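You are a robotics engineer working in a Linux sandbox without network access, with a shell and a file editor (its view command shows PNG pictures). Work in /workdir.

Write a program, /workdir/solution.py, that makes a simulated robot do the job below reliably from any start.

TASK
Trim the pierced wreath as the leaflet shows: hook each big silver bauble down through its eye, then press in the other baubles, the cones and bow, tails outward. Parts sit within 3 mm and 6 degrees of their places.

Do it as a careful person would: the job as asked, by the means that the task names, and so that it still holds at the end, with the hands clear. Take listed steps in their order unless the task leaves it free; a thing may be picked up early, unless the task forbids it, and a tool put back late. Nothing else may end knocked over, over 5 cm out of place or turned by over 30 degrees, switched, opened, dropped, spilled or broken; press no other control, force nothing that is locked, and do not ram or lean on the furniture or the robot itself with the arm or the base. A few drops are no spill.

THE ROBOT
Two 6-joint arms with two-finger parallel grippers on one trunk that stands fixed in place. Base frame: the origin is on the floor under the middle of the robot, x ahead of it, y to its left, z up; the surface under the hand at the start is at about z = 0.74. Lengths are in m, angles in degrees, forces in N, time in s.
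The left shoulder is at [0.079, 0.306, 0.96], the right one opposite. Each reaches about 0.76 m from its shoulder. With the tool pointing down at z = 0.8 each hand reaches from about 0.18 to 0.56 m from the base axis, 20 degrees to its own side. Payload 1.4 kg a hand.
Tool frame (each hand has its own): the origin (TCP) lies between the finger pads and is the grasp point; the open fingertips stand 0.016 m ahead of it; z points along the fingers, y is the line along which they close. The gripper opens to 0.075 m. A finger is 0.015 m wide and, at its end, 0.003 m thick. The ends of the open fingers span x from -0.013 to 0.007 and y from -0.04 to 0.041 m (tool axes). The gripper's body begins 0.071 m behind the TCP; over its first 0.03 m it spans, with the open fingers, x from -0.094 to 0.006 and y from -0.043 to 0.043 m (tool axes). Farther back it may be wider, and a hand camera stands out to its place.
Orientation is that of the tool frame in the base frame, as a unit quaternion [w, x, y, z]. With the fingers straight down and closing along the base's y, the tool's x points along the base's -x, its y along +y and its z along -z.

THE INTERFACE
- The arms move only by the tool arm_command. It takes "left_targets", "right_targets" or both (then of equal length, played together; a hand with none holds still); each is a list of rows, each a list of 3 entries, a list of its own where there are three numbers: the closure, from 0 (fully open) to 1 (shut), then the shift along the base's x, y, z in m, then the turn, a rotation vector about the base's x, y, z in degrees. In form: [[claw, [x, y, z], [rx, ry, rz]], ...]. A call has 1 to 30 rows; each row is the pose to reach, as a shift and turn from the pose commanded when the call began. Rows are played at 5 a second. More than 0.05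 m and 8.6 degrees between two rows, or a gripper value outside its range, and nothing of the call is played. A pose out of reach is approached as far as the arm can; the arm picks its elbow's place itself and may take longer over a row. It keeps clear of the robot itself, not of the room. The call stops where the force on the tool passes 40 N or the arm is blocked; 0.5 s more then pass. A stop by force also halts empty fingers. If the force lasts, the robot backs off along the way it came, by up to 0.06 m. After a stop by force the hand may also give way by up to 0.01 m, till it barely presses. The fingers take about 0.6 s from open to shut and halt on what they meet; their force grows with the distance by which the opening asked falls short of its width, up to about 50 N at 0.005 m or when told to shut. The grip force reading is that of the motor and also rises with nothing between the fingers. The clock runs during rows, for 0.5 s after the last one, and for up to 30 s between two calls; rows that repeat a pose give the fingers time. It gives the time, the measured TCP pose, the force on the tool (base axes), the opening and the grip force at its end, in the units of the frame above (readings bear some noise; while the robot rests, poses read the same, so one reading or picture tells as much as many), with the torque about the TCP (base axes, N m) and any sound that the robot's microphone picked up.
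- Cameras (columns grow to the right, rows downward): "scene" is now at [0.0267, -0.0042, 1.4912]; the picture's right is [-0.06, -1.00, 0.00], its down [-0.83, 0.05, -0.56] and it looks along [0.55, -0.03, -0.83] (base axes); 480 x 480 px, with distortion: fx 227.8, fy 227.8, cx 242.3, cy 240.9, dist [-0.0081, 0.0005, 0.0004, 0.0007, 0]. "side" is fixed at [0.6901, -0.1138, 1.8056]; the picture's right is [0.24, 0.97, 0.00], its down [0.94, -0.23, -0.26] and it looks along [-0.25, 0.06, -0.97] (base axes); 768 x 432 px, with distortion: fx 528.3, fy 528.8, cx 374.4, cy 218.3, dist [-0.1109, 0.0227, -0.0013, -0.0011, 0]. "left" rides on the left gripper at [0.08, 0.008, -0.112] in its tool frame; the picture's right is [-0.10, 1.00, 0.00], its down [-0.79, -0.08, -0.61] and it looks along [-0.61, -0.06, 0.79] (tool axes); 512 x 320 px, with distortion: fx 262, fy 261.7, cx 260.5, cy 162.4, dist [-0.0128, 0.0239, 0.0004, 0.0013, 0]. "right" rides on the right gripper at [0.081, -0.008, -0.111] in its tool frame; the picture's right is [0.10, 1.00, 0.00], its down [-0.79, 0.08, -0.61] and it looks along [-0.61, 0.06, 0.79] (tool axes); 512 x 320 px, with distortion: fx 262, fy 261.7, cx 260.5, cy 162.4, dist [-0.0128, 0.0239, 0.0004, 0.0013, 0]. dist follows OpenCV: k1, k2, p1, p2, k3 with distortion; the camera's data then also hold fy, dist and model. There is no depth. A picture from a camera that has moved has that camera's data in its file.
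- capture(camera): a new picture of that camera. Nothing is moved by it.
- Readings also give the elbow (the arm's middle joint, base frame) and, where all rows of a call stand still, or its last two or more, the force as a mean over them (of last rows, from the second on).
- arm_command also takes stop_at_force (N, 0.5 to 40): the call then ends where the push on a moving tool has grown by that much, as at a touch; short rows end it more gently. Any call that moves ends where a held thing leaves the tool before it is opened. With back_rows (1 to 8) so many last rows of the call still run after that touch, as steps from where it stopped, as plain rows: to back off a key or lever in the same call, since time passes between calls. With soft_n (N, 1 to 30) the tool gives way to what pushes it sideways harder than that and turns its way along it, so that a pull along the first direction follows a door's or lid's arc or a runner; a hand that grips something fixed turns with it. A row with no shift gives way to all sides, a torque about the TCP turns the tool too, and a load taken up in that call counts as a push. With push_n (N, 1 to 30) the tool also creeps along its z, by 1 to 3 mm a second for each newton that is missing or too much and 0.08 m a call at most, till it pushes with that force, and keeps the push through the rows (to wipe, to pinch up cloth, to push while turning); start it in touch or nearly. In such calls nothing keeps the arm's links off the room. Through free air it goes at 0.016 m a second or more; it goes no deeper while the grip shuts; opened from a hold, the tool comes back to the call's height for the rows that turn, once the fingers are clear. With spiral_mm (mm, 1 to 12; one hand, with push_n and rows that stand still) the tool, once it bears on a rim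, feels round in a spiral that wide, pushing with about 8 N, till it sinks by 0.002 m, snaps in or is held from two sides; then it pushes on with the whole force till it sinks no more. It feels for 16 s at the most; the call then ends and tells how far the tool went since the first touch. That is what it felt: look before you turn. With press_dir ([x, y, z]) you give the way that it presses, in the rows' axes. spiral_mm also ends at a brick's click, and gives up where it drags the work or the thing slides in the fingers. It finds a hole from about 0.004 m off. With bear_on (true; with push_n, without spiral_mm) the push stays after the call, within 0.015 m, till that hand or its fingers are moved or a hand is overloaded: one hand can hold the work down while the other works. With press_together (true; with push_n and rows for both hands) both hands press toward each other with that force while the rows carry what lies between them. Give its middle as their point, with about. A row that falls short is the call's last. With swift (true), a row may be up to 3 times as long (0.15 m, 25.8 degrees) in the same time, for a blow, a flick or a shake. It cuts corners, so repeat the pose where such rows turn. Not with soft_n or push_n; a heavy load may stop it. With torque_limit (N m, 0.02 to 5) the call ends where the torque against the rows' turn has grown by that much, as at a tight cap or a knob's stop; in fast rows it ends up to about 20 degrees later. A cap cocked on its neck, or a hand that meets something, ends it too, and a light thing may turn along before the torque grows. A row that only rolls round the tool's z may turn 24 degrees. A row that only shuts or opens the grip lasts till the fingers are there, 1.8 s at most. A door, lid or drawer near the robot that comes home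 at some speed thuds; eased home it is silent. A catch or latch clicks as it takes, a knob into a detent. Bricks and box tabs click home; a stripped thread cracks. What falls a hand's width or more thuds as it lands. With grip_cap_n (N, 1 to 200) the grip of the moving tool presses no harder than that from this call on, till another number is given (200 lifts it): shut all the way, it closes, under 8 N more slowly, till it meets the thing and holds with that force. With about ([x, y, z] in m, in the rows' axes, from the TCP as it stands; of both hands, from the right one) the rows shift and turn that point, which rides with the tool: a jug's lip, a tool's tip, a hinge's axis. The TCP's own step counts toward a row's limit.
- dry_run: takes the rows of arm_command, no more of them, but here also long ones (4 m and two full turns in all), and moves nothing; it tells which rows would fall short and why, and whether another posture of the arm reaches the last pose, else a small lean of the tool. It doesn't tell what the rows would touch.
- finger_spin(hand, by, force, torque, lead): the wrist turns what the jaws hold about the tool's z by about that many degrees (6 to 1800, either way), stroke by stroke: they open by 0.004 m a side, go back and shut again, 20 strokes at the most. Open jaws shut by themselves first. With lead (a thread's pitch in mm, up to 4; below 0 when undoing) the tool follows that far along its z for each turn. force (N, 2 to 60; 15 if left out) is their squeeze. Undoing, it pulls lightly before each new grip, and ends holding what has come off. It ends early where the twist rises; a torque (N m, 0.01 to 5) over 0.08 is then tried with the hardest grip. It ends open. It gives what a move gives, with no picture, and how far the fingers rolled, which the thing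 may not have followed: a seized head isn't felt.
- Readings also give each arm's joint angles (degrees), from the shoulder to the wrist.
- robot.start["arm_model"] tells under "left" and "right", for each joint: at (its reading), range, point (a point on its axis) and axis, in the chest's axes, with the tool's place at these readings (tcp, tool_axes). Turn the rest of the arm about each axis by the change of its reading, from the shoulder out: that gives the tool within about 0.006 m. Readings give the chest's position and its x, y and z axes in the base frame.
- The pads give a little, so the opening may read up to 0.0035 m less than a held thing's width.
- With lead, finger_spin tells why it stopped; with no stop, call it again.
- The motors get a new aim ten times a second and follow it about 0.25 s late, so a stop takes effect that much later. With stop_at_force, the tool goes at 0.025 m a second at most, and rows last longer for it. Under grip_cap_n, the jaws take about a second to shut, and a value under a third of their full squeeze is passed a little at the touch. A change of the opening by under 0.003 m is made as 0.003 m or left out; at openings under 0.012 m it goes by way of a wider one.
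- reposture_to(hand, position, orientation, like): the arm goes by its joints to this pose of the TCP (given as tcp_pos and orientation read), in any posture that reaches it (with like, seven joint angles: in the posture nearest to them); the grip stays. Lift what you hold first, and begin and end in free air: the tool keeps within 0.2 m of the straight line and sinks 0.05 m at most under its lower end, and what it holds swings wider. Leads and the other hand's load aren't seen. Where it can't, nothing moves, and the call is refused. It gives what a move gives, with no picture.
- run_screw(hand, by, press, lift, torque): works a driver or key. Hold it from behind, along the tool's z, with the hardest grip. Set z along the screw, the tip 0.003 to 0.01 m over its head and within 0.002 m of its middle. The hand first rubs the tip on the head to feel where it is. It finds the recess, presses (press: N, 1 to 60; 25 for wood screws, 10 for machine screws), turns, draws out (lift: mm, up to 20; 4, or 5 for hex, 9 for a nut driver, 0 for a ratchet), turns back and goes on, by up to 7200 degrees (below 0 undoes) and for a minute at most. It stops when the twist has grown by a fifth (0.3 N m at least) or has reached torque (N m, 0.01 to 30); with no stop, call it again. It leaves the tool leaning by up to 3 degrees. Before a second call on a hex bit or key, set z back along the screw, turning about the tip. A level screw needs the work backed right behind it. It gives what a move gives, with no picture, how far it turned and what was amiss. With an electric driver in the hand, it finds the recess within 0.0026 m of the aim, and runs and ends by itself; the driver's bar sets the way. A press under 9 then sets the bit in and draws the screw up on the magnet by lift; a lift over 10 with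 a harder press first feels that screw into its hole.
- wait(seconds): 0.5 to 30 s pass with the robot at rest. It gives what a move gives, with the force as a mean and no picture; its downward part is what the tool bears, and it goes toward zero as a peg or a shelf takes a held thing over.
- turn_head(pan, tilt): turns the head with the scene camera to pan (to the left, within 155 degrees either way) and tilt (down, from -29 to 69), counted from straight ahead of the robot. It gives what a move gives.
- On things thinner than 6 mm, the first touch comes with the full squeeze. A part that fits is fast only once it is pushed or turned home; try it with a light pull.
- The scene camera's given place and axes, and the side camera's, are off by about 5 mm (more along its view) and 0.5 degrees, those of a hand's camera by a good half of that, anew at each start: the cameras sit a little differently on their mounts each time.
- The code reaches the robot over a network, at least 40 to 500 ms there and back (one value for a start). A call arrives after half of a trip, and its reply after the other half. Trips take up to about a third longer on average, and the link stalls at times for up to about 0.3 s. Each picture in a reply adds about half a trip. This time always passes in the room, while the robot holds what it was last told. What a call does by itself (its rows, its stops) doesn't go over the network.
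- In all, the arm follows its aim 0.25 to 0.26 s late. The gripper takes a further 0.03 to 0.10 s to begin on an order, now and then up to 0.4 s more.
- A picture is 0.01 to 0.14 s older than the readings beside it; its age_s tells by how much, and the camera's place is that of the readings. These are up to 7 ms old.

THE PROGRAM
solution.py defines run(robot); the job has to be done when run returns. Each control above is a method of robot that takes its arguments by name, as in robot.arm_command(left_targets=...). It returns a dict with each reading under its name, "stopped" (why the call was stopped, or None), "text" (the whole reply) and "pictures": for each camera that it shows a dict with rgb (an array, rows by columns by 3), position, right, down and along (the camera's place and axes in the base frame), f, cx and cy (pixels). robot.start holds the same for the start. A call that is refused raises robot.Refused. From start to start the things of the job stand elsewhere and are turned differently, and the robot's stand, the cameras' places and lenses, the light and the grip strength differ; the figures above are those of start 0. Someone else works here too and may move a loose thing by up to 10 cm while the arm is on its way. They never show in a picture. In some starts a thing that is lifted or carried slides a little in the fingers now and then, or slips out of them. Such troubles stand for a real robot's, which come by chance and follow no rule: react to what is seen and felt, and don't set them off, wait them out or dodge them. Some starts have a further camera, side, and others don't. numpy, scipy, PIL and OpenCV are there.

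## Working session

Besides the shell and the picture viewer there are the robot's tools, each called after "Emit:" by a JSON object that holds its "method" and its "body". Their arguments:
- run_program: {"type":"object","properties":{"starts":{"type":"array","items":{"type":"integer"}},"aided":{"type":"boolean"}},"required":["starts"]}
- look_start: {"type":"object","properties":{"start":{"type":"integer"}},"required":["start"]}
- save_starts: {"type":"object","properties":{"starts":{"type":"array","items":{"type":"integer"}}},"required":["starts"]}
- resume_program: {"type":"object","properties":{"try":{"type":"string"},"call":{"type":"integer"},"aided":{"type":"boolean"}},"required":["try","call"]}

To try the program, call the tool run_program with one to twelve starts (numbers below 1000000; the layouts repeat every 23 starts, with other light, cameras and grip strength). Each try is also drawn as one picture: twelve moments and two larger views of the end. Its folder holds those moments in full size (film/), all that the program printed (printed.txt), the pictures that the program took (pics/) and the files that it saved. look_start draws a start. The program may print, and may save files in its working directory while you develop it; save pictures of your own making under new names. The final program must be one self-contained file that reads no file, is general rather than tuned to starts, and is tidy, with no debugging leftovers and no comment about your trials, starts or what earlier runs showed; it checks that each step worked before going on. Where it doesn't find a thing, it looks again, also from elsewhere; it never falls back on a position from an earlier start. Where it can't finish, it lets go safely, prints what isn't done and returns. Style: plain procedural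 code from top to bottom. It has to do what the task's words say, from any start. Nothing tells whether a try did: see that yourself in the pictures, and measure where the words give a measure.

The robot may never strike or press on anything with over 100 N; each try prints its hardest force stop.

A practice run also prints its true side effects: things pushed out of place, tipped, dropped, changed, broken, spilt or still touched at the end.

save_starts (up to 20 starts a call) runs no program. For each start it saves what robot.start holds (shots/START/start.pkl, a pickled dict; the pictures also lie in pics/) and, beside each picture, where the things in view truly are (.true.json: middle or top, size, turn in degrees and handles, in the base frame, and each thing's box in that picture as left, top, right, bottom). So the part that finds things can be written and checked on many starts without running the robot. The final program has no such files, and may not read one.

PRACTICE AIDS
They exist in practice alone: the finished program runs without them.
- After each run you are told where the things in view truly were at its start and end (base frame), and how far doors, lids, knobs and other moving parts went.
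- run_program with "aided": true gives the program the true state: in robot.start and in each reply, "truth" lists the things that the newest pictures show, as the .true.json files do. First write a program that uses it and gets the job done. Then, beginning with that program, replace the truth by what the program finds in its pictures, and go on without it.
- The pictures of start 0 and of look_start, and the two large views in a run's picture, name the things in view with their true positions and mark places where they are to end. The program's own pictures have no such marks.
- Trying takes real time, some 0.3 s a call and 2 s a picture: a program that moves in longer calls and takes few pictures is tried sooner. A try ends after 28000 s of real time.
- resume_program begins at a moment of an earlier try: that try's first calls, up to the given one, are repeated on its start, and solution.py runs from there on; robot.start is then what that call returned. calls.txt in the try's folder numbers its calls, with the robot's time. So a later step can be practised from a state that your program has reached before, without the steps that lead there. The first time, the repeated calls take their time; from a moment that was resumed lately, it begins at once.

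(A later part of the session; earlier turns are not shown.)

```bash
cd /workdir; wc -l src/*.py; cat src/j_job.py
```

```text
   514 src/a_base.py
   449 src/b_wreath.py
   106 src/c_room.py
   100 src/d_shapes.py
   295 src/e_fit.py
   207 src/f_find.py
   135 src/g_hands.py
   603 src/h_plan.py
   529 src/i_carry.py
   243 src/j_job.py
  3181 total


# ---------------------------------------------------------------- the job

TIME_LIMIT = 9000


def set_up():
    """Calibrate the arms and find everything on the table."""
    start_arms()
    for attempts_left in range(3, -1, -1):
        try:
            for arm in world.arms.values():
                park(arm)
            find_leaflet(overview := glance_at_wreath())
            find_surroundings(overview)
            calibrate()
            break
        except Trouble as trouble:
            print(trouble)
            if not attempts_left:
                raise
    search_table(world.arms.values())


def stands_in(part, place):
    """Whether a part stands in the hole of a place, at whatever depth."""
    mouth = carry(world.wreath, polar(HOLE_CIRCLE, PLACES[place][1] * DEG)[None])
    if part.kind == "silver":
        return norm(part.pose[:3, 3] - goals(place)[0, :3, 3]) < 4 * MM
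    along = carry(inverse(part.pose), mouth)[0] - part.shape.marks[0]
    return part.pose[2, 2] > np.cos(42 * DEG) and norm(along[:2]) < 4 * MM and along[2] > MM


def off_seat(part, place):
    """How far a part is from its place sideways and in height, whichever way it is turned."""
    local = carry(inverse(world.wreath), part.pose[None, :3, 3])[0] - polar(HOLE_CIRCLE, PLACES[place][1] * DEG)
    return np.abs([norm(local[:2]), local[2]] - np.array(SEATS[part.kind])[::2] * MM)


def is_fast(part, place):
    """Whether a part has been pressed or hooked into a place, so that the wreath would come along with it."""
    fixed = part.presses or part.snapped
    if part.kind == "silver":
        fixed = any(hook.kind == "hook" and is_fast(hook, place + 3) for hook in world.parts)
    return bool(fixed) and off_seat(part, place).max() < 4 * MM


def is_seated(part, place):
    """Whether a part was heard to snap into a place, or shows as deep in it after much pressing."""
    return is_fast(part, place) and (part.snapped or part.presses > 2 and off_seat(part, place)[1] < 1.5 * MM)


def is_home(part, place):
    off = difference(part.pose, goals(place)[0])
    if part.kind == "silver":
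        return norm(off[:3]) < 3 * MM and norm(off[3:]) < (5 if is_fast(part, place) or world.steps[place] > 5 else 4) * DEG
    return is_seated(part, place) and (part.kind in ROUND or abs(off[5]) < 3.8 * DEG)


def is_lying(part):
    """Whether a part lies loose, not in a hole."""
    spheres = placed(part.pose, part.shape.spheres)
    return (spheres[:, 2] - spheres[:, 3]).min() > support(part.pose[None, :3, 3])[0][0] - 3 * MM


def free_parts(place):
    """The parts that may go to a place: of its kind and not in another place of that kind."""
    kind = PLACES[place][0]
    others = [other for other, (host, _) in enumerate(PLACES) if host == kind != "silver" and other != place]
    return [part for part in world.parts if part.kind == kind and part.place is None
            and (part.holder or not any(stands_in(part, other) for other in others))]


def choose_part(place):
    """The part to go on with for a place: the one in hand, else the nearest that has not given trouble."""
    kind, goal = PLACES[place][0], goals(place)[0]
    if missing(kind) and not any(part.holder or part.failures < 5 for part in free_parts(place)):
        world.steps[place] += 3
        search_table(world.arms.values())
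    if not free_parts(place):
        raise Trouble(f"no {kind} part is to be found")
    return min(free_parts(place), key=lambda part: (part.holder is None, not stands_in(part, place), part.failures // 5,
                                                    part is not world.current, norm(part.pose[:3, 3] - goal[:3, 3])))


def find_way(part, ends):
    """The next leg toward one of the poses ends, or None; the grips are drawn by chance, so a second search may find one."""
    return plan(part, ends) or plan(part, ends)


def go_on_with_held(part, place):
    if leg := not has_slipped(part) and not is_inserted(part) and find_way(part, goals(place)):
        put(part, leg, place)
    else:
        set_down(part)


def drive_home(part, place):
    """Press on a part that stands in its place, swing it round, or grip it there to turn and press it."""
    rest = nearest_goal(part, place)
    off = difference(part.pose, rest)
    if part.kind == "hook" and is_seated(part, place):
        return swing(part, place)
    if part.kind != "silver" and abs(off[5]) < 3.5 * DEG and norm(off[3:]) < 15 * DEG and (part.failures + part.presses) % 3 < 2:
        return poke(part, place)
    leg = find_way(part, rest[None])
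    if not leg or not leg.home:
        raise Trouble(f"there is no room to grip the {part.kind} part in its place")
    turn_home(part, place, take(part, leg))


def advance(place):
    """Take the next step toward filling a place."""
    part = world.current = choose_part(place)
    if part.holder:
        return go_on_with_held(part, place)
    if not examine(part) or not is_new(part):
        forget(part)
        adopt_parts(part.views, 2)
        raise Trouble(f"the {part.kind} part is not where it was")
    if part.kind == "hook" and is_seated(part, place):
        part.pose = fit_swung(part, place, part.views)
    off = difference(part.pose, nearest_goal(part, place))
    print("  off", off * np.repeat([1e3, 1 / DEG], 3), stands_in(part, place), is_fast(part, place))  #D
    dev_mark("seen", part, part.pose)  #D
    if is_home(part, place):
        part.place = place
        return
    if not any(part is free for free in free_parts(place)):
        return
    started = part.kind != "silver" and stands_in(part, place) and part.presses < 4 and norm(off[3:]) < 45 * DEG
    if started or is_fast(part, place):
        return drive_home(part, place)
    check_boards(part.views)
    check_neighbours(part)
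    stroke = is_lying(part) and stands_up(part) and plan_stroke(part)
    leg = None if stroke else find_way(part, goals(place))
    if is_lying(part) and not stroke and (leg is None or part.failures > 2 + 2 * part.strokes):
        stroke = plan_stroke(part)
    if stroke:
        return rake(part, stroke)
    if leg is None:
        raise Trouble(f"there is no way to bring the {part.kind} part to its place")
    take(part, leg)
    lift(part, leg)
    put(part, leg, place)


def is_due(place):
    """Whether a place is still to be filled, and can be: a hook needs its bauble."""
    return not part_at(place) and (PLACES[place][0] != "hook" or part_at(place - 3) is not None)


def fill(place, patience):
    """Work on a place till its part is home or so many steps have been spent on it."""
    while is_due(place) and world.steps[place] < patience and world.clock < TIME_LIMIT:
        print("STEP place", place, "n", world.robot.n, "t %.0f" % world.robot.clock)  #D
        world.steps[place] += 1
        try:
            try:
                advance(place)
                world.wreath_sure = world.boards_sure = False
            except WreathLost as trouble:
                print(trouble)
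                find_wreath_again()
        except (Trouble, ValueError) as trouble:
            print(trouble)
            print(__import__("traceback").format_exc() * isinstance(trouble, ValueError), end="")  #D
            if world.current:
                world.current.failures += 1
        dev_checkpoint()  #D
    free_hands()
    for part in world.parts:
        part.views = []


def free_hands():
    """Set down whatever is held, or let it go where it is if there is no way to a free spot."""
    for part in world.parts:
        for way in (set_down, set_down, set_down, let_go):
            try:
                if part.holder:
                    way(part)
            except Trouble as trouble:
                print(trouble)


def inspect():
    """Look over the wreath; a part that does not show as it should has to be looked at closely."""
    views = []
    for arm in [*world.arms.values()] * 2:
        views.append(look_at_wreath(arm, 0.24, 0.34))
        register(views[-1])
    for part in world.parts:
        if part.place is not None:
            home = nearest_goal(part, part.place) if part.kind in ROUND else goals(part.place)[0]
            fit = fit_part(part, views, home, spring(1.5 * MM, 3 * DEG), (4, 3, 2, 2))
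            off = difference(fit.pose, home)
            print("  inspect", part.place, part.kind, off * np.repeat([1e3, 1 / DEG], 3), fit.met, fit.expected)  #D
            if fit.met.sum() < 0.35 * fit.expected.sum() or norm(off[:3]) > 3 * MM or norm(off[3:]) > 5 * DEG:
                part.place = None


def trim(count, patiences=(16, 36)):
    """Fill the first so many places in their order, and go over those again that are left."""
    for patience in patiences:
        for place in range(count):
            fill(place, patience)


def do_job():
    for count in (3, 6, len(PLACES)):
        trim(count)
    try:
        inspect()
    except WreathLost:
        find_wreath_again()
        inspect()
    trim(len(PLACES), [42])


def run(robot):
    world.robot = robot
    try:
        set_up()
        do_job()
    except Trouble as trouble:
        print(trouble)
    finish()


def finish():
    """Get the hands clear and tell what is left undone."""
    free_hands()
    for arm in world.arms.values():
        try:
            park(arm)
        except Trouble as trouble:
            print(trouble)
    for place, (kind, angle) in enumerate(PLACES):
        if not part_at(place):
            print(f"Not done: the {kind} part at {angle:.0f} degrees on the wreath.")
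```

```bash
cd /workdir; cat src/i_carry.py
```

```text
# ---------------------------------------------------------------- taking and putting

FIRM_GRIP, LEG_GRIP, LIGHT_GRIP = 35, 12, 8
GIVE = {"hook": 2 * MM}
TURNS_IN_HAND = (0, 9, -9, 18, -18, 30, -30, 44, -44)


def approach(part, leg, gap):
    """Bring the open hand over a part and see from there just where it is; gives the correction to the wreath's frame."""
    arm, goal = leg.arm, part.pose @ leg.grip
    hover = joints_for(arm, shifted(goal, APPROACH * way_out(goal)))
    make_way(arm, hover)
    set_fingers(arm, gap)
    travel(arm, hover)
    check_boards([view := look(arm)])
    correction = register(view) if is_on_wreath(part.pose) else np.eye(4)
    fit = fit_part(part, [view], part.pose, spring([1.2 * MM, 1.2 * MM, 0.4 * MM], 0.7 * DEG), (6, 4, 3, 2))
    print("  before the grip", difference(fit.pose, part.pose) * np.repeat([1e3, 1 / DEG], 3), fit.met, fit.expected)  #D
    if fit.met.sum() < 0.35 * fit.expected.sum():
        raise Trouble(f"the {part.kind} part has moved")
    part.pose = settled(part.shape, fit.pose)
    return correction


def touch_down(arm, goal):
    """Lower the fingertips onto what lies under the pose goal; if they slide or stay high, do it again."""
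    aimed = goal
    for attempts_left in (2, 1, 0):
        near = on_arc(arm, aimed, PINCH, 2.5 * MM)
        glide(arm, near)
        steer(arm, near, PINCH, MM, 2 * MM)
        sink(arm, aimed, PINCH)
        bear(arm, -3 * UP, PINCH)
        if miss_at(arm, goal, PINCH)[2] < -1.5 * MM:
            bear(arm, -5 * UP, PINCH)
        relax(arm)
        miss = miss_at(arm, goal, PINCH)[:3]
        if miss[2] < -(4 + 2 * attempts_left) * MM:
            raise Trouble(f"the {arm.name} hand does not get down")
        if norm(miss[:2]) < 2 * MM and miss[2] > -2.5 * MM or not attempts_left:
            return
        print("  slid", miss * 1e3)  #D
        glide(arm, shifted(tool_of(arm), 4 * MM * UP))
        aimed = shifted(aimed, miss * [0.5, 0.5, 0])


def reach_in(arm, goal, way, low):
    """Bring the hand into a pose from the given way; where that is low, down till the fingertips touch."""
    ready = short_of(arm, goal, PINCH, 0.022 * way)
    glide(arm, ready, PINCH, 0.008)
    steer(arm, ready, PINCH, 1.5 * MM, 5 * MM)
    if low:
        touch_down(arm, goal)
    else:
        glide(arm, goal)
        steer(arm, goal, PINCH, MM, 2 * MM)
    dev_show(arm, "at grip %s" % (miss_at(arm, goal, PINCH) * np.repeat([1e3, 1 / DEG], 3)))  #D


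def is_low(part, leg):
    """Whether the fingertips come down on what the part lies on."""
    return placed(part.pose @ leg.grip, hand_spheres(leg.width))[:, 2].min() - support(part.pose[None, :3, 3])[0][0] < 2 * MM


def is_askew(leg):
    return norm(difference(leg.grip, leg.squared)[3:]) > 3 * DEG


def back_off(arm, width, way):
    """Open the fingers a little beyond a width and draw them back along a way."""
    relax(arm)
    set_fingers(arm, max(arm.gap + 0.002, width) + 2 * RELEASE)
    start = tool_of(arm)
    glide(arm, short_of(arm, start, PINCH, 0.022 * way))
    glide(arm, shifted(start, APPROACH * way), PINCH, 0.008)


def close_on(part, leg, T, way, low):
    """Bring the fingers around a part at the pose T and shut them on it."""
    arm = leg.arm
    try:
        reach_in(arm, T @ leg.grip, way, low)
        off = difference(inverse(tool_of(arm)) @ T, inverse(leg.grip))
        set_fingers(arm, 0, grip_cap_n=LIGHT_GRIP if is_askew(leg) else LEG_GRIP if by_legs(part, leg.width) else FIRM_GRIP)
        dev_show(arm, "closed on %.1f" % (leg.width * 1e3))  #D
        if not leg.width - GIVE.get(part.kind, 0.005) < arm.gap < leg.width + 0.003 + 0.002 * is_askew(leg):
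            raise Trouble(f"the {part.kind} part was not gripped as planned")
    except Trouble:
        back_off(arm, leg.width + PLAY, way)
        raise
    part.holder, part.width, part.gap = arm, leg.width, arm.gap
    part.in_hand = nudged(inverse(leg.grip), off * [1, 0, not low, 0, 1, 0])


def take(part, leg):
    """Grip a part as planned; gives the correction from the arm's frame to the wreath's."""
    correction = approach(part, leg, leg.width + 2 * PLAY)
    T = inverse(correction) @ part.pose
    close_on(part, leg, T, way_out(T @ leg.grip), is_low(part, leg))
    return correction


def rake(part, stroke):
    """Push or draw a lying part with the fingertips to where it is easier to grip."""
    arm, correction = stroke.arm, approach(part, stroke, stroke.width)
    start, low = inverse(correction) @ part.pose @ stroke.grip, is_low(part, stroke)
    try:
        reach_in(arm, start, way_out(start), low)
        part.pose, part.strokes = stroke.rests[0], part.strokes + 1
        for shift in np.linspace(0, stroke.shift, int(norm(stroke.shift) / 0.025) + 2)[1:]:
            glide(arm, shifted(start, shift - low * MM * UP), PINCH, 0.004)
        dev_show(arm, "raked %s" % (miss_at(arm, shifted(start, stroke.shift), PINCH)[:3] * 1e3))  #D
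    finally:
        end = tool_of(arm)
        glide(arm, shifted(end, 0.01 * way_up(end) - 0.002 * unit(stroke.shift)))
        glide(arm, shifted(end, APPROACH * way_up(end)), PINCH, 0.008)


def has_slipped(part):
    """Whether the fingers have closed further on a held part: it may then hang in them any way, or be gone."""
    return abs(part.holder.gap - part.gap) > 0.001 + 0.05 * part.gap


def check_grip(part):
    if has_slipped(part):
        raise Trouble(f"the {part.kind} part has slipped in the fingers")


def set_upright(part):
    """Right a gripped part that leans in a hole: if it were pulled so, it would jam and take the hole along."""
    arm = part.holder
    pivot = carry(part.in_hand, part.shape.marks[:1] + 0.01 * UP)[0]
    lean = np.cross((tool_of(arm) @ part.in_hand)[:3, 2], UP)
    if norm(lean) > 1.5 * DEG:
        goal = nudged(tool_of(arm) @ pose(pivot), np.r_[MM * UP, lean]) @ pose(-pivot)
        glide(arm, goal, pivot)
        steer(arm, goal, pivot, MM, 3 * MM)


def is_inserted(part):
    """Whether the stem or leg of a held part is in a hole of the wreath."""
    return part.kind != "silver" and depth_of(part, tool_of(part.holder) @ part.in_hand) > 3 * MM


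def draw_out(part):
    """Draw a held part straight up from the wreath; if that comes along, put it back and let go."""
    arm, inserted = part.holder, is_inserted(part)
    start, tip = tool_of(arm), carry(part.in_hand, part.shape.marks[:1])[0]
    glide(arm, shifted(start, (depth_of(part, start @ part.in_hand) + 0.01) * UP), tip, 0.003)
    if inserted:
        world.wreath_sure = False
        try:
            register(look(arm))
        except WreathLost:
            glide(arm, start, tip)
            let_go(part)
            raise


def lift(part, leg):
    """Lift a gripped part; if it slips, put it back."""
    arm, standing = part.holder, part.kind != "silver" and part.pose[2, 2] > np.cos(15 * DEG)
    start, tip = tool_of(arm), carry(part.in_hand, part.shape.marks[:1])[0] if standing else PINCH
    if standing:
        set_upright(part)
    upright = tool_of(arm)
    if is_inserted(part):
        draw_out(part)
    try:
        glide(arm, shifted(upright, 0.04 * way_up(upright)), tip, 0.004 if standing else 0.007)
        if is_askew(leg):
            set_fingers(arm, 0, grip_cap_n=FIRM_GRIP)
            part.gap, part.in_hand = max(arm.gap, part.width - 0.002), inverse(leg.squared)
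        check_grip(part)
    except Trouble:
        glide(arm, shifted(start, 0.002 * UP), tip)
        let_go(part)
        raise
    part.presses, part.snapped = 0, False


def clear_of_hand(arm, eyes, points):
    """Whether the line of sight from each eye through each point passes the arm's gripper with a margin."""
    frame = inverse(tool_of(arm))
    eyes, points = carry(frame, eyes)[:, None], carry(frame, points)
    clear = np.ones((len(eyes), len(points)), bool)
    for piece in gripper_pieces(arm.gap) + BODY_PIECES:
        faces = np.unique(ConvexHull(piece).equations.round(5), axis=0)
        slope = (points - eyes) @ faces[:, :3].T + 1e-12
        meets = (2.5 * MM - faces[:, 3] - eyes @ faces[:, :3].T) / slope
        clear &= np.where(slope < 0, meets, 0).max(-1) > np.where(slope > 0, meets, np.inf).min(-1)
    return clear


def watch(part, fit):
    """A picture of a held part's stem, leg or eye from the other hand, across the way in which its fit is doubtful."""
    holder, arm = part.holder, other_arm(part.holder)
    marks = carry(tool_of(holder) @ part.in_hand, np.linspace(part.shape.marks[0], part.shape.root, 6))
    q, cameras = standpoints(arm, marks[2], 0.14, 0.42, 72 * DEG)
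    eyes, earlier = cameras[:, :3, 3], unit(np.array([view.pose[:3, 3] for view in part.views]) - marks[2])
    sights, doubtful = unit(eyes - marks[2]), np.r_[np.linalg.eigh(tip_doubt(part, fit))[1][:, 1], 0]
    across = np.cross(doubtful, unit(marks[0] - marks[-1])) if part.kind != "silver" else UP
    shown = clear_of_hand(holder, eyes, marks) * (0.5 + 0.5 * plain_behind(eyes, marks))
    body = placed(tool_of(holder) @ part.in_hand, part.shape.spheres[part.shape.spheres[:, 3] > 0.01])
    shown *= np.array([in_sight(mark, eyes, body) for mark in marks]).T
    merit = (5 * np.abs(sights @ across) + 4 * np.minimum(norm(sights[:, None] - earlier).min(1), 0.5)
             - norm(eyes - marks[2]) / 0.07)
    best = safe_ones(arm, q, merit + 10 * shown.mean(1), 80)
    covers = np.vstack([body] + part_spheres())
    shown = [(shown[i] * in_sight(eyes[i], marks, covers)).mean() for i in best]
    return look_from_best(arm, q[best], merit[best] + 10 * np.array(shown))


def fit_in_hand(part, views, tool, angles):
    """The best fit of a held part, which may have slid in the fingers or turned about the line between them."""
    R, free = np.kron(np.eye(2), tool[:3, :3]), 8 * DEG if part.kind in ("red", "gold") or part.width < 0.005 else 2 * DEG
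    stiffness = R @ spring([1.5 * MM, 0.4 * MM * views[0].slack, 1.5 * MM], [free, 5 * DEG, free]) @ R.T
    fits, merits = [], []
    for angle in angles:
        turned = pose(PINCH) @ turn(1, angle * DEG) @ pose(-PINCH)
        fits.append(fit := fit_part(part, views, tool @ turned @ part.in_hand, stiffness))
        merits.append(merit_of(part.shape, fit) - abs(angle) / 4)
        if is_certain(part, fit) and angle == 0:
            break
    return fits[np.argmax(merits)]


def tip_doubt(part, fit):
    """The covariance of where a fit has the part's tip, as seen from above."""
    lever = np.c_[np.eye(3), np.cross(np.eye(3), fit.pose[:3, :3] @ part.shape.marks[0]).T][:2]
    return lever @ fit.covariance @ lever.T


def is_certain(part, fit):
    """Whether a fit has clearly met the part's stem, leg or eye, from sides enough to tell where its tip is."""
    return proof_of(part.shape, fit) > 9 and np.linalg.eigvalsh(tip_doubt(part, fit))[1] < (1.1 * MM) ** 2


def accept_in_hand(part, fit, tool):
    """Go by a fit of a held part from now on; if that is poor, the part counts as slipped."""
    if share_met(fit) < 0.3:
        part.gap = OPENING
        raise Trouble(f"the {part.kind} part is not seen in the fingers")
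    part.in_hand = inverse(tool) @ fit.pose


def measure_in_hand(part):
    """See from both hands how a part sits in the fingers; gives the correction from the arm's frame to the wreath's."""
    arm = part.holder
    part.views = [look(arm)]
    correction = register(part.views[0])
    tool = correction @ tool_of(arm)
    fit = fit_in_hand(part, part.views, tool, [0])
    for _ in range(3):
        try:
            part.views.append(view := watch(part, fit))
        except Trouble as trouble:
            print(trouble)
            continue
        register(view)
        fit = fit_in_hand(part, part.views, tool, TURNS_IN_HAND)
        print("  in hand", difference(inverse(tool) @ fit.pose, part.in_hand) * np.repeat([1e3, 1 / DEG], 3), fit.met, fit.expected, "proof %.0f" % proof_of(part.shape, fit), "doubt", np.linalg.eigvalsh(tip_doubt(part, fit)) ** .5 * 1e3, dev_truth(part))  #D
        if is_certain(part, fit):
            break
    dev_mark("hand", part, fit.pose, tool)  #D
    if not world.wreath_sure and not any(view.registered for view in part.views):
        raise WreathLost("the wreath is not made out")
    accept_in_hand(part, fit, tool)
    return correction


def depth_of(part, rest):
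    """How far a part at rest reaches into the wreath."""
    spheres = placed(rest, part.shape.spheres)
    return max(WREATH_TOP - (spheres[:, 2] - spheres[:, 3]).min(), 0) * is_on_wreath(rest)


def spun_to_suit(part, rest):
    """A resting pose of a round part, spun about its axis so that the hand turns least."""
    if part.kind in ROUND:
        R = rest[:3, :3].T @ (tool_of(part.holder) @ part.in_hand)[:3, :3]
        return rest @ turn(2, np.arctan2(R[1, 0] - R[0, 1], R[0, 0] + R[1, 1]))
    return rest


def lower(part, rest, correction):
    """Bring a held part down to its rest; tells whether it went in."""
    arm, depth = part.holder, depth_of(part, rest)
    goal = inverse(correction) @ rest @ inverse(part.in_hand)
    tip = carry(part.in_hand, part.shape.marks[:1] * (part.kind != "silver"))[0]
    loose = part.kind == "silver" or not depth
    mouth = goal if loose else shifted(goal, (depth - MM) * UP)
    if joint_room(joints_for(arm, shifted(goal, np.multiply.outer([-0.003, depth + 0.012], UP)))).min() < 0:
        raise Trouble(f"the {arm.name} arm does not reach down")
    above = on_arc(arm, mouth, tip, 4.5 * MM)
    ready = short_of(arm, above, tip, 0.008 * UP)
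    glide(arm, ready, tip)
    steer(arm, ready, tip, 1.5 * MM, 4 * MM)
    glide(arm, above, tip)
    steer(arm, above, tip)
    dev_show(arm, "above %s" % (miss_at(arm, above, tip) * np.repeat([1e3, 1 / DEG], 3)))  #D
    stays = sink(arm, shifted(mouth, -3 * MM * UP * (not loose)), tip)
    dev_show(arm, "sunk %s stays %.1f" % (miss_at(arm, mouth, tip) * np.repeat([1e3, 1 / DEG], 3), stays * 1e3))  #D
    if loose:
        bear(arm, -3 * UP * (depth > 0), tip)
        dev_show(arm, "bears %s" % (miss_at(arm, goal, tip) * np.repeat([1e3, 1 / DEG], 3)))  #D
        return -miss_at(arm, goal, tip)[2] < 3 * MM
    for force in (2, 4, 7):
        if stays < 1.5 * MM:
            glide(arm, shifted(tool_of(arm), miss_at(arm, goal, tip)[2] * UP), tip, 0.003)
        bear(arm, -force * UP, tip)
        dev_show(arm, "bears %.1f %s" % (force, miss_at(arm, goal, tip) * np.repeat([1e3, 1 / DEG], 3)))  #D
        stays = -miss_at(arm, mouth, tip)[2] + 3 * MM
        if norm(miss_at(arm, goal, tip)[:2]) > 6 * MM:
            return False
        if -miss_at(arm, goal, tip)[2] < 0.45 * depth:
            return True
    return False


def press(part, arm, point):
    """Push down harder and harder till something snaps home. An aim far beyond the tool would stop the arm as blocked,
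    so the pushes are short and no harder than its posture allows."""
    levers = leverage(arm, arm.q, point)[:3]
    start, most = tool_of(arm), 0.2 / norm(levers @ (levers[2] / STIFFNESS))
    part.presses += 1
    for force in (8, 14, 20, 26, 32):
        if "snap" not in world.heard and not part.snapped and norm(miss_at(arm, start, point)[:2]) < 5 * MM:
            bear(arm, -4 * UP, point, -min(force, most) * UP)
            dev_show(arm, "press %d" % min(force, most))  #D
    relax(arm)


def has_snapped(part, place):
    """Whether a part was heard to snap home; it then counts as placed, unless it is to be turned a certain way."""
    part.snapped |= "snap" in world.heard
    if part.snapped and part.kind in ROUND:
        part.place = place
    return part.snapped


def let_go(part):
    arm = part.holder
    part.pose, part.holder = tool_of(arm) @ part.in_hand, None
    back_off(arm, part.width, way_out(tool_of(arm)))


def hand_over(part, taker):
    """Pass a held part to the other hand, which takes it as planned."""
    giver, arm, width = part.holder, taker.arm, part.width
    meeting = plan_meeting(part, taker)
    make_way(giver, meeting)
    travel(giver, meeting)
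    check_grip(part)
    tool = tool_of(giver)
    set_fingers(arm, taker.width + 2 * PASS_PLAY)
    travel(arm, joints_for(arm, tool @ part.in_hand @ taker.grip @ pose(-STANDOFF * UP)))
    part.views = [look(giver), view := look(arm)]
    view.slack = 3
    if by_legs(part, width):
        view.free = np.maximum(view.free, blot(view, [carry(tool @ part.in_hand, part.shape.solids[0])], 16))
    fit = fit_in_hand(part, part.views, tool, TURNS_IN_HAND)
    print("  to pass", difference(inverse(tool) @ fit.pose, part.in_hand) * np.repeat([1e3, 1 / DEG], 3), fit.met, fit.expected, "proof %.0f" % proof_of(part.shape, fit), dev_truth(part))  #D
    dev_mark("pass", part, fit.pose, tool)  #D
    accept_in_hand(part, fit, tool)
    if room_between((part.in_hand @ taker.grip)[None], np.array([width]), np.array([taker.width]))[0] < MM:
        raise Trouble(f"the {part.kind} part has moved in the fingers")
    view.slack = 0.3
    T = fit_part(part, [view], fit.pose, spring(1.5 * MM, 0.3 * DEG), (6, 4, 3, 2)).pose
    close_on(part, taker, T, -(T @ taker.grip)[:3, 2], False)
    back_off(giver, width, -tool[:3, 2])


def check_eye(hook, place):
    """Make sure in the pictures of a held hook that the eye of the bauble in a place still lies over the hole."""
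    bauble, home = part_at(place), goals(place)[0]
    fit = fit_part(bauble, hook.views, home, spring(MM, [3 * DEG, 3 * DEG, 10 * DEG]))
    off, proof = carry(fit.pose, bauble.shape.marks)[0] - carry(home, bauble.shape.marks)[0], proof_of(bauble.shape, fit)
    print("  eye", off * 1e3, fit.met, fit.expected, "proof %.0f" % proof)  #D
    gone = fit.met[0] < 0.4 * fit.expected[0] - 10 or proof < -14
    if (gone or proof > 9 and norm(off[:2]) > 3.5 * MM) and not bauble.doubted:
        bauble.doubted, bauble.place = True, None
        set_down(hook)
        raise Trouble("the silver bauble's eye is not over the hole")


def put(part, leg, place):
    """Carry a held part to its next rest on the way to a place, and leave it there."""
    arm = part.holder
    for _ in range(4):
        if leg.taker:
            return hand_over(part, leg.taker)
        depth = depth_of(part, leg.rest)
        hover = joints_for(arm, shifted(leg.rest, (depth + 0.016) * UP) @ inverse(part.in_hand))
        make_way(arm, hover)
        travel(arm, hover)
        check_grip(part)
        if not depth:
            check_boards([look(arm)])
        correction = measure_in_hand(part) if depth else np.eye(4)
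        leg.rest = spun_to_suit(part, leg.rest)
        if norm(difference(inverse(correction) @ leg.rest, tool_of(arm) @ part.in_hand)[3:]) < 5 * DEG:
            break
        leg = plan(part, goals(place)) or leg
    else:
        raise Trouble(f"the {part.kind} part keeps turning in the fingers")
    if leg.home and part.kind == "hook":
        check_eye(part, place - 3)
    make_way(arm, arm.q, 0.045)
    world.heard = ""
    if not lower(part, shifted(leg.rest, leg.lift * UP), correction):
        relax(arm)
        draw_out(part)
        raise Trouble(f"the {part.kind} part does not go in")
    if leg.home and not leg.lift and part.kind != "silver":
        press(part, arm, carry(part.in_hand, part.shape.marks[:1])[0])
    home = leg.home and has_snapped(part, place)
    print("  left at", difference(correction @ tool_of(arm) @ part.in_hand, leg.rest) * np.repeat([1e3, 1 / DEG], 3))  #D
    let_go(part)
    part.pose, part.failures = shifted(leg.rest, leg.lift * UP * (leg.home and not home)), 0


def turn_home(part, place, correction):
    """Turn a gripped part that already stands in its place till it is as it should be, and press it home."""
    arm, pivot = part.holder, carry(part.in_hand, part.shape.marks[:1] * [1, 1, 0.5] * (part.kind != "silver"))[0]
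    rest = nearest_goal(part, place)
    goal = inverse(correction) @ rest @ inverse(part.in_hand)
    level = shifted(goal, (MM - miss_at(arm, goal, pivot)[2]) * UP)
    world.heard = ""
    glide(arm, level, pivot)
    steer(arm, level, pivot, MM, 3 * MM)
    dev_show(arm, "turned %s" % (miss_at(arm, goal, pivot) * np.repeat([1e3, 1 / DEG], 3)))  #D
    bear(arm, -3 * UP, pivot)
    if part.kind != "silver":
        press(part, arm, pivot)
        has_snapped(part, place)
    let_go(part)
    part.pose = rest


def set_down(part):
    """Leave a held part on a free spot of the table, however it is held; a ball inside the ring, where it cannot roll off."""
    if is_inserted(part):
        return let_go(part)
    arm, count = part.holder, 2000
    T = np.concatenate([turn(2, any_angles(count)) @ tool_of(arm), downward(count, 40 * DEG)])
    inside = np.arange(2 * count) % 4 < 1
    T[:, :2, 3] = world.wreath[:2, 3] + random.uniform([-0.2, -0.4], [0.15, 0.3], (2 * count, 2)) * (1 - 0.9 * inside[:, None])
    spheres = placed(T, np.vstack([hand_spheres(arm.gap + 0.008), load_spheres(arm)]))
    drop = (spheres[..., 2] - spheres[..., 3]).min(1) - TABLE - 0.003
    T[:, 2, 3], spheres[..., 2] = T[:, 2, 3] - drop, spheres[..., 2] - drop[:, None]
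    centres = (T @ part.in_hand)[:, :3, 3]
    heights, within = support(centres)
    q, hover = joints_for(arm, T), joints_for(arm, shifted(T, APPROACH * UP))
    room = np.min([room_of(spheres, part, 0.02), within / 3, link_room(arm, q, part)], 0) - (heights > TABLE)
    effort = strain(q) + strain(hover) + joint_distance(arm.q, np.nan_to_num(q)) / 4 - inside * (part.shape.radius > 0)
    best = np.argmax(np.minimum(room, 0.02) - 10 * np.maximum(0.004 - room, 0) - 0.5 * centres[:, 2] - effort / 100)
    make_way(arm, hover[best])
    travel(arm, hover[best])
    glide(arm, T[best])
    let_go(part)
    part.pose[2, 3] = min(part.pose[2, 3], TABLE + part.shape.core + 0.005)


def poke(part, place):
    """Press a part that stands in its place home with the fingertips."""
    rest = nearest_goal(part, place)
    leg = plan_poke(part, rest)
    arm, correction = leg.arm, approach(part, leg, leg.width)
    T = inverse(correction) @ part.pose
    point = carry(inverse(leg.grip), np.array([POKES[part.kind][0]]) * MM)[0]
    goal = pose(carry(T @ leg.grip, point[None])[0], (rest @ leg.grip)[:3, :3]) @ pose(-point)
    near = on_arc(arm, goal, point, 3.5 * MM)
    ready = short_of(arm, near, point, 0.012 * UP)
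    glide(arm, ready, point, 0.008)
    steer(arm, ready, point, 1.5 * MM, 4 * MM)
    glide(arm, near, point)
    steer(arm, near, point, MM, 2 * MM)
    world.heard = ""
    dev_show(arm, "poke from %s" % (miss_at(arm, goal, point) * np.repeat([1e3, 1 / DEG], 3)))  #D
    sink(arm, goal, point)
    if (height := part.pose[2, 3] - rest[2, 3]) > 4 * MM:
        glide(arm, shifted(goal, (2 * MM - height) * UP), point, 0.003)
    bear(arm, -3 * UP, point)
    press(part, arm, point)
    if has_snapped(part, place):
        part.pose = rest
    glide(arm, shifted(tool_of(arm), 0.015 * UP))
    glide(arm, shifted(goal, APPROACH * UP), PINCH, 0.008)


def fit_swung(part, place, views):
    """The pose of a seated hook, which can only have swung about its long leg."""
    home = nearest_goal(part, place)
    twist = np.r_[9 * MM * home[:3, 1], UP] * 10 * DEG
    fit = fit_part(part, views, home, np.linalg.inv(np.linalg.inv(spring(0.4 * MM, DEG)) + np.outer(twist, twist)))
    print("  swung", difference(fit.pose, goals(place)[0]) * np.repeat([1e3, 1 / DEG], 3), fit.met, fit.expected, "sd %.1f" % (fit.covariance[5, 5] ** .5 / DEG), dev_truth(part))  #D
    return fit.pose if share_met(fit) > 0.4 else home


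def swing(part, place):
    """Swing a seated hook round with the fingertips, in steps that end as the pictures tell."""
    part.pose = nearest_goal(part, place)
    stroke = plan_swing(part, angle := swing_left(part, place))
    arm, sense, frame = stroke.arm, np.sign(angle), inverse(approach(part, stroke, 0))
    part.pose = nearest_goal(part, place)
    start, late = frame @ part.pose @ stroke.grip, 0

    def meeting(hook):
        return frame @ beside_bead(hook, sense, stroke.lean, stroke.spin)[0]

    try:
        reach_in(arm, start, way_up(start), False)
        for _ in range(16):
            left = sense * (swing_left(part, place) - angle + stroke.angle)
            if left < 2.5 * DEG or late > 4 * MM or abs(miss_at(arm, start, PINCH)[2]) > 4 * MM:
                break
            part.pose = swung(part, sense * min(0.75 * left, 15 * DEG))
            glide(arm, goal := shifted(meeting(part.pose), late * sense * part.pose[:3, 1]), PINCH, 0.003)
            steer(arm, goal, PINCH, 0.7 * MM + 3 * MM * left, 2 * MM)
            register(view := look(arm))
            part.pose = fit_swung(part, place, [view])
            late = max(-sense * miss_at(arm, meeting(part.pose), PINCH)[:3] @ part.pose[:3, 1], -2 * MM)
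            dev_show(arm, "late %.1f %s" % (late * 1e3, miss_at(arm, goal, PINCH) * np.repeat([1e3, 1 / DEG], 3)))  #D
    finally:
        glide(arm, shifted(tool_of(arm), -4 * MM * sense * part.pose[:3, 1]))
        glide(arm, shifted(tool_of(arm), APPROACH * way_up(start)), PINCH, 0.008)
```

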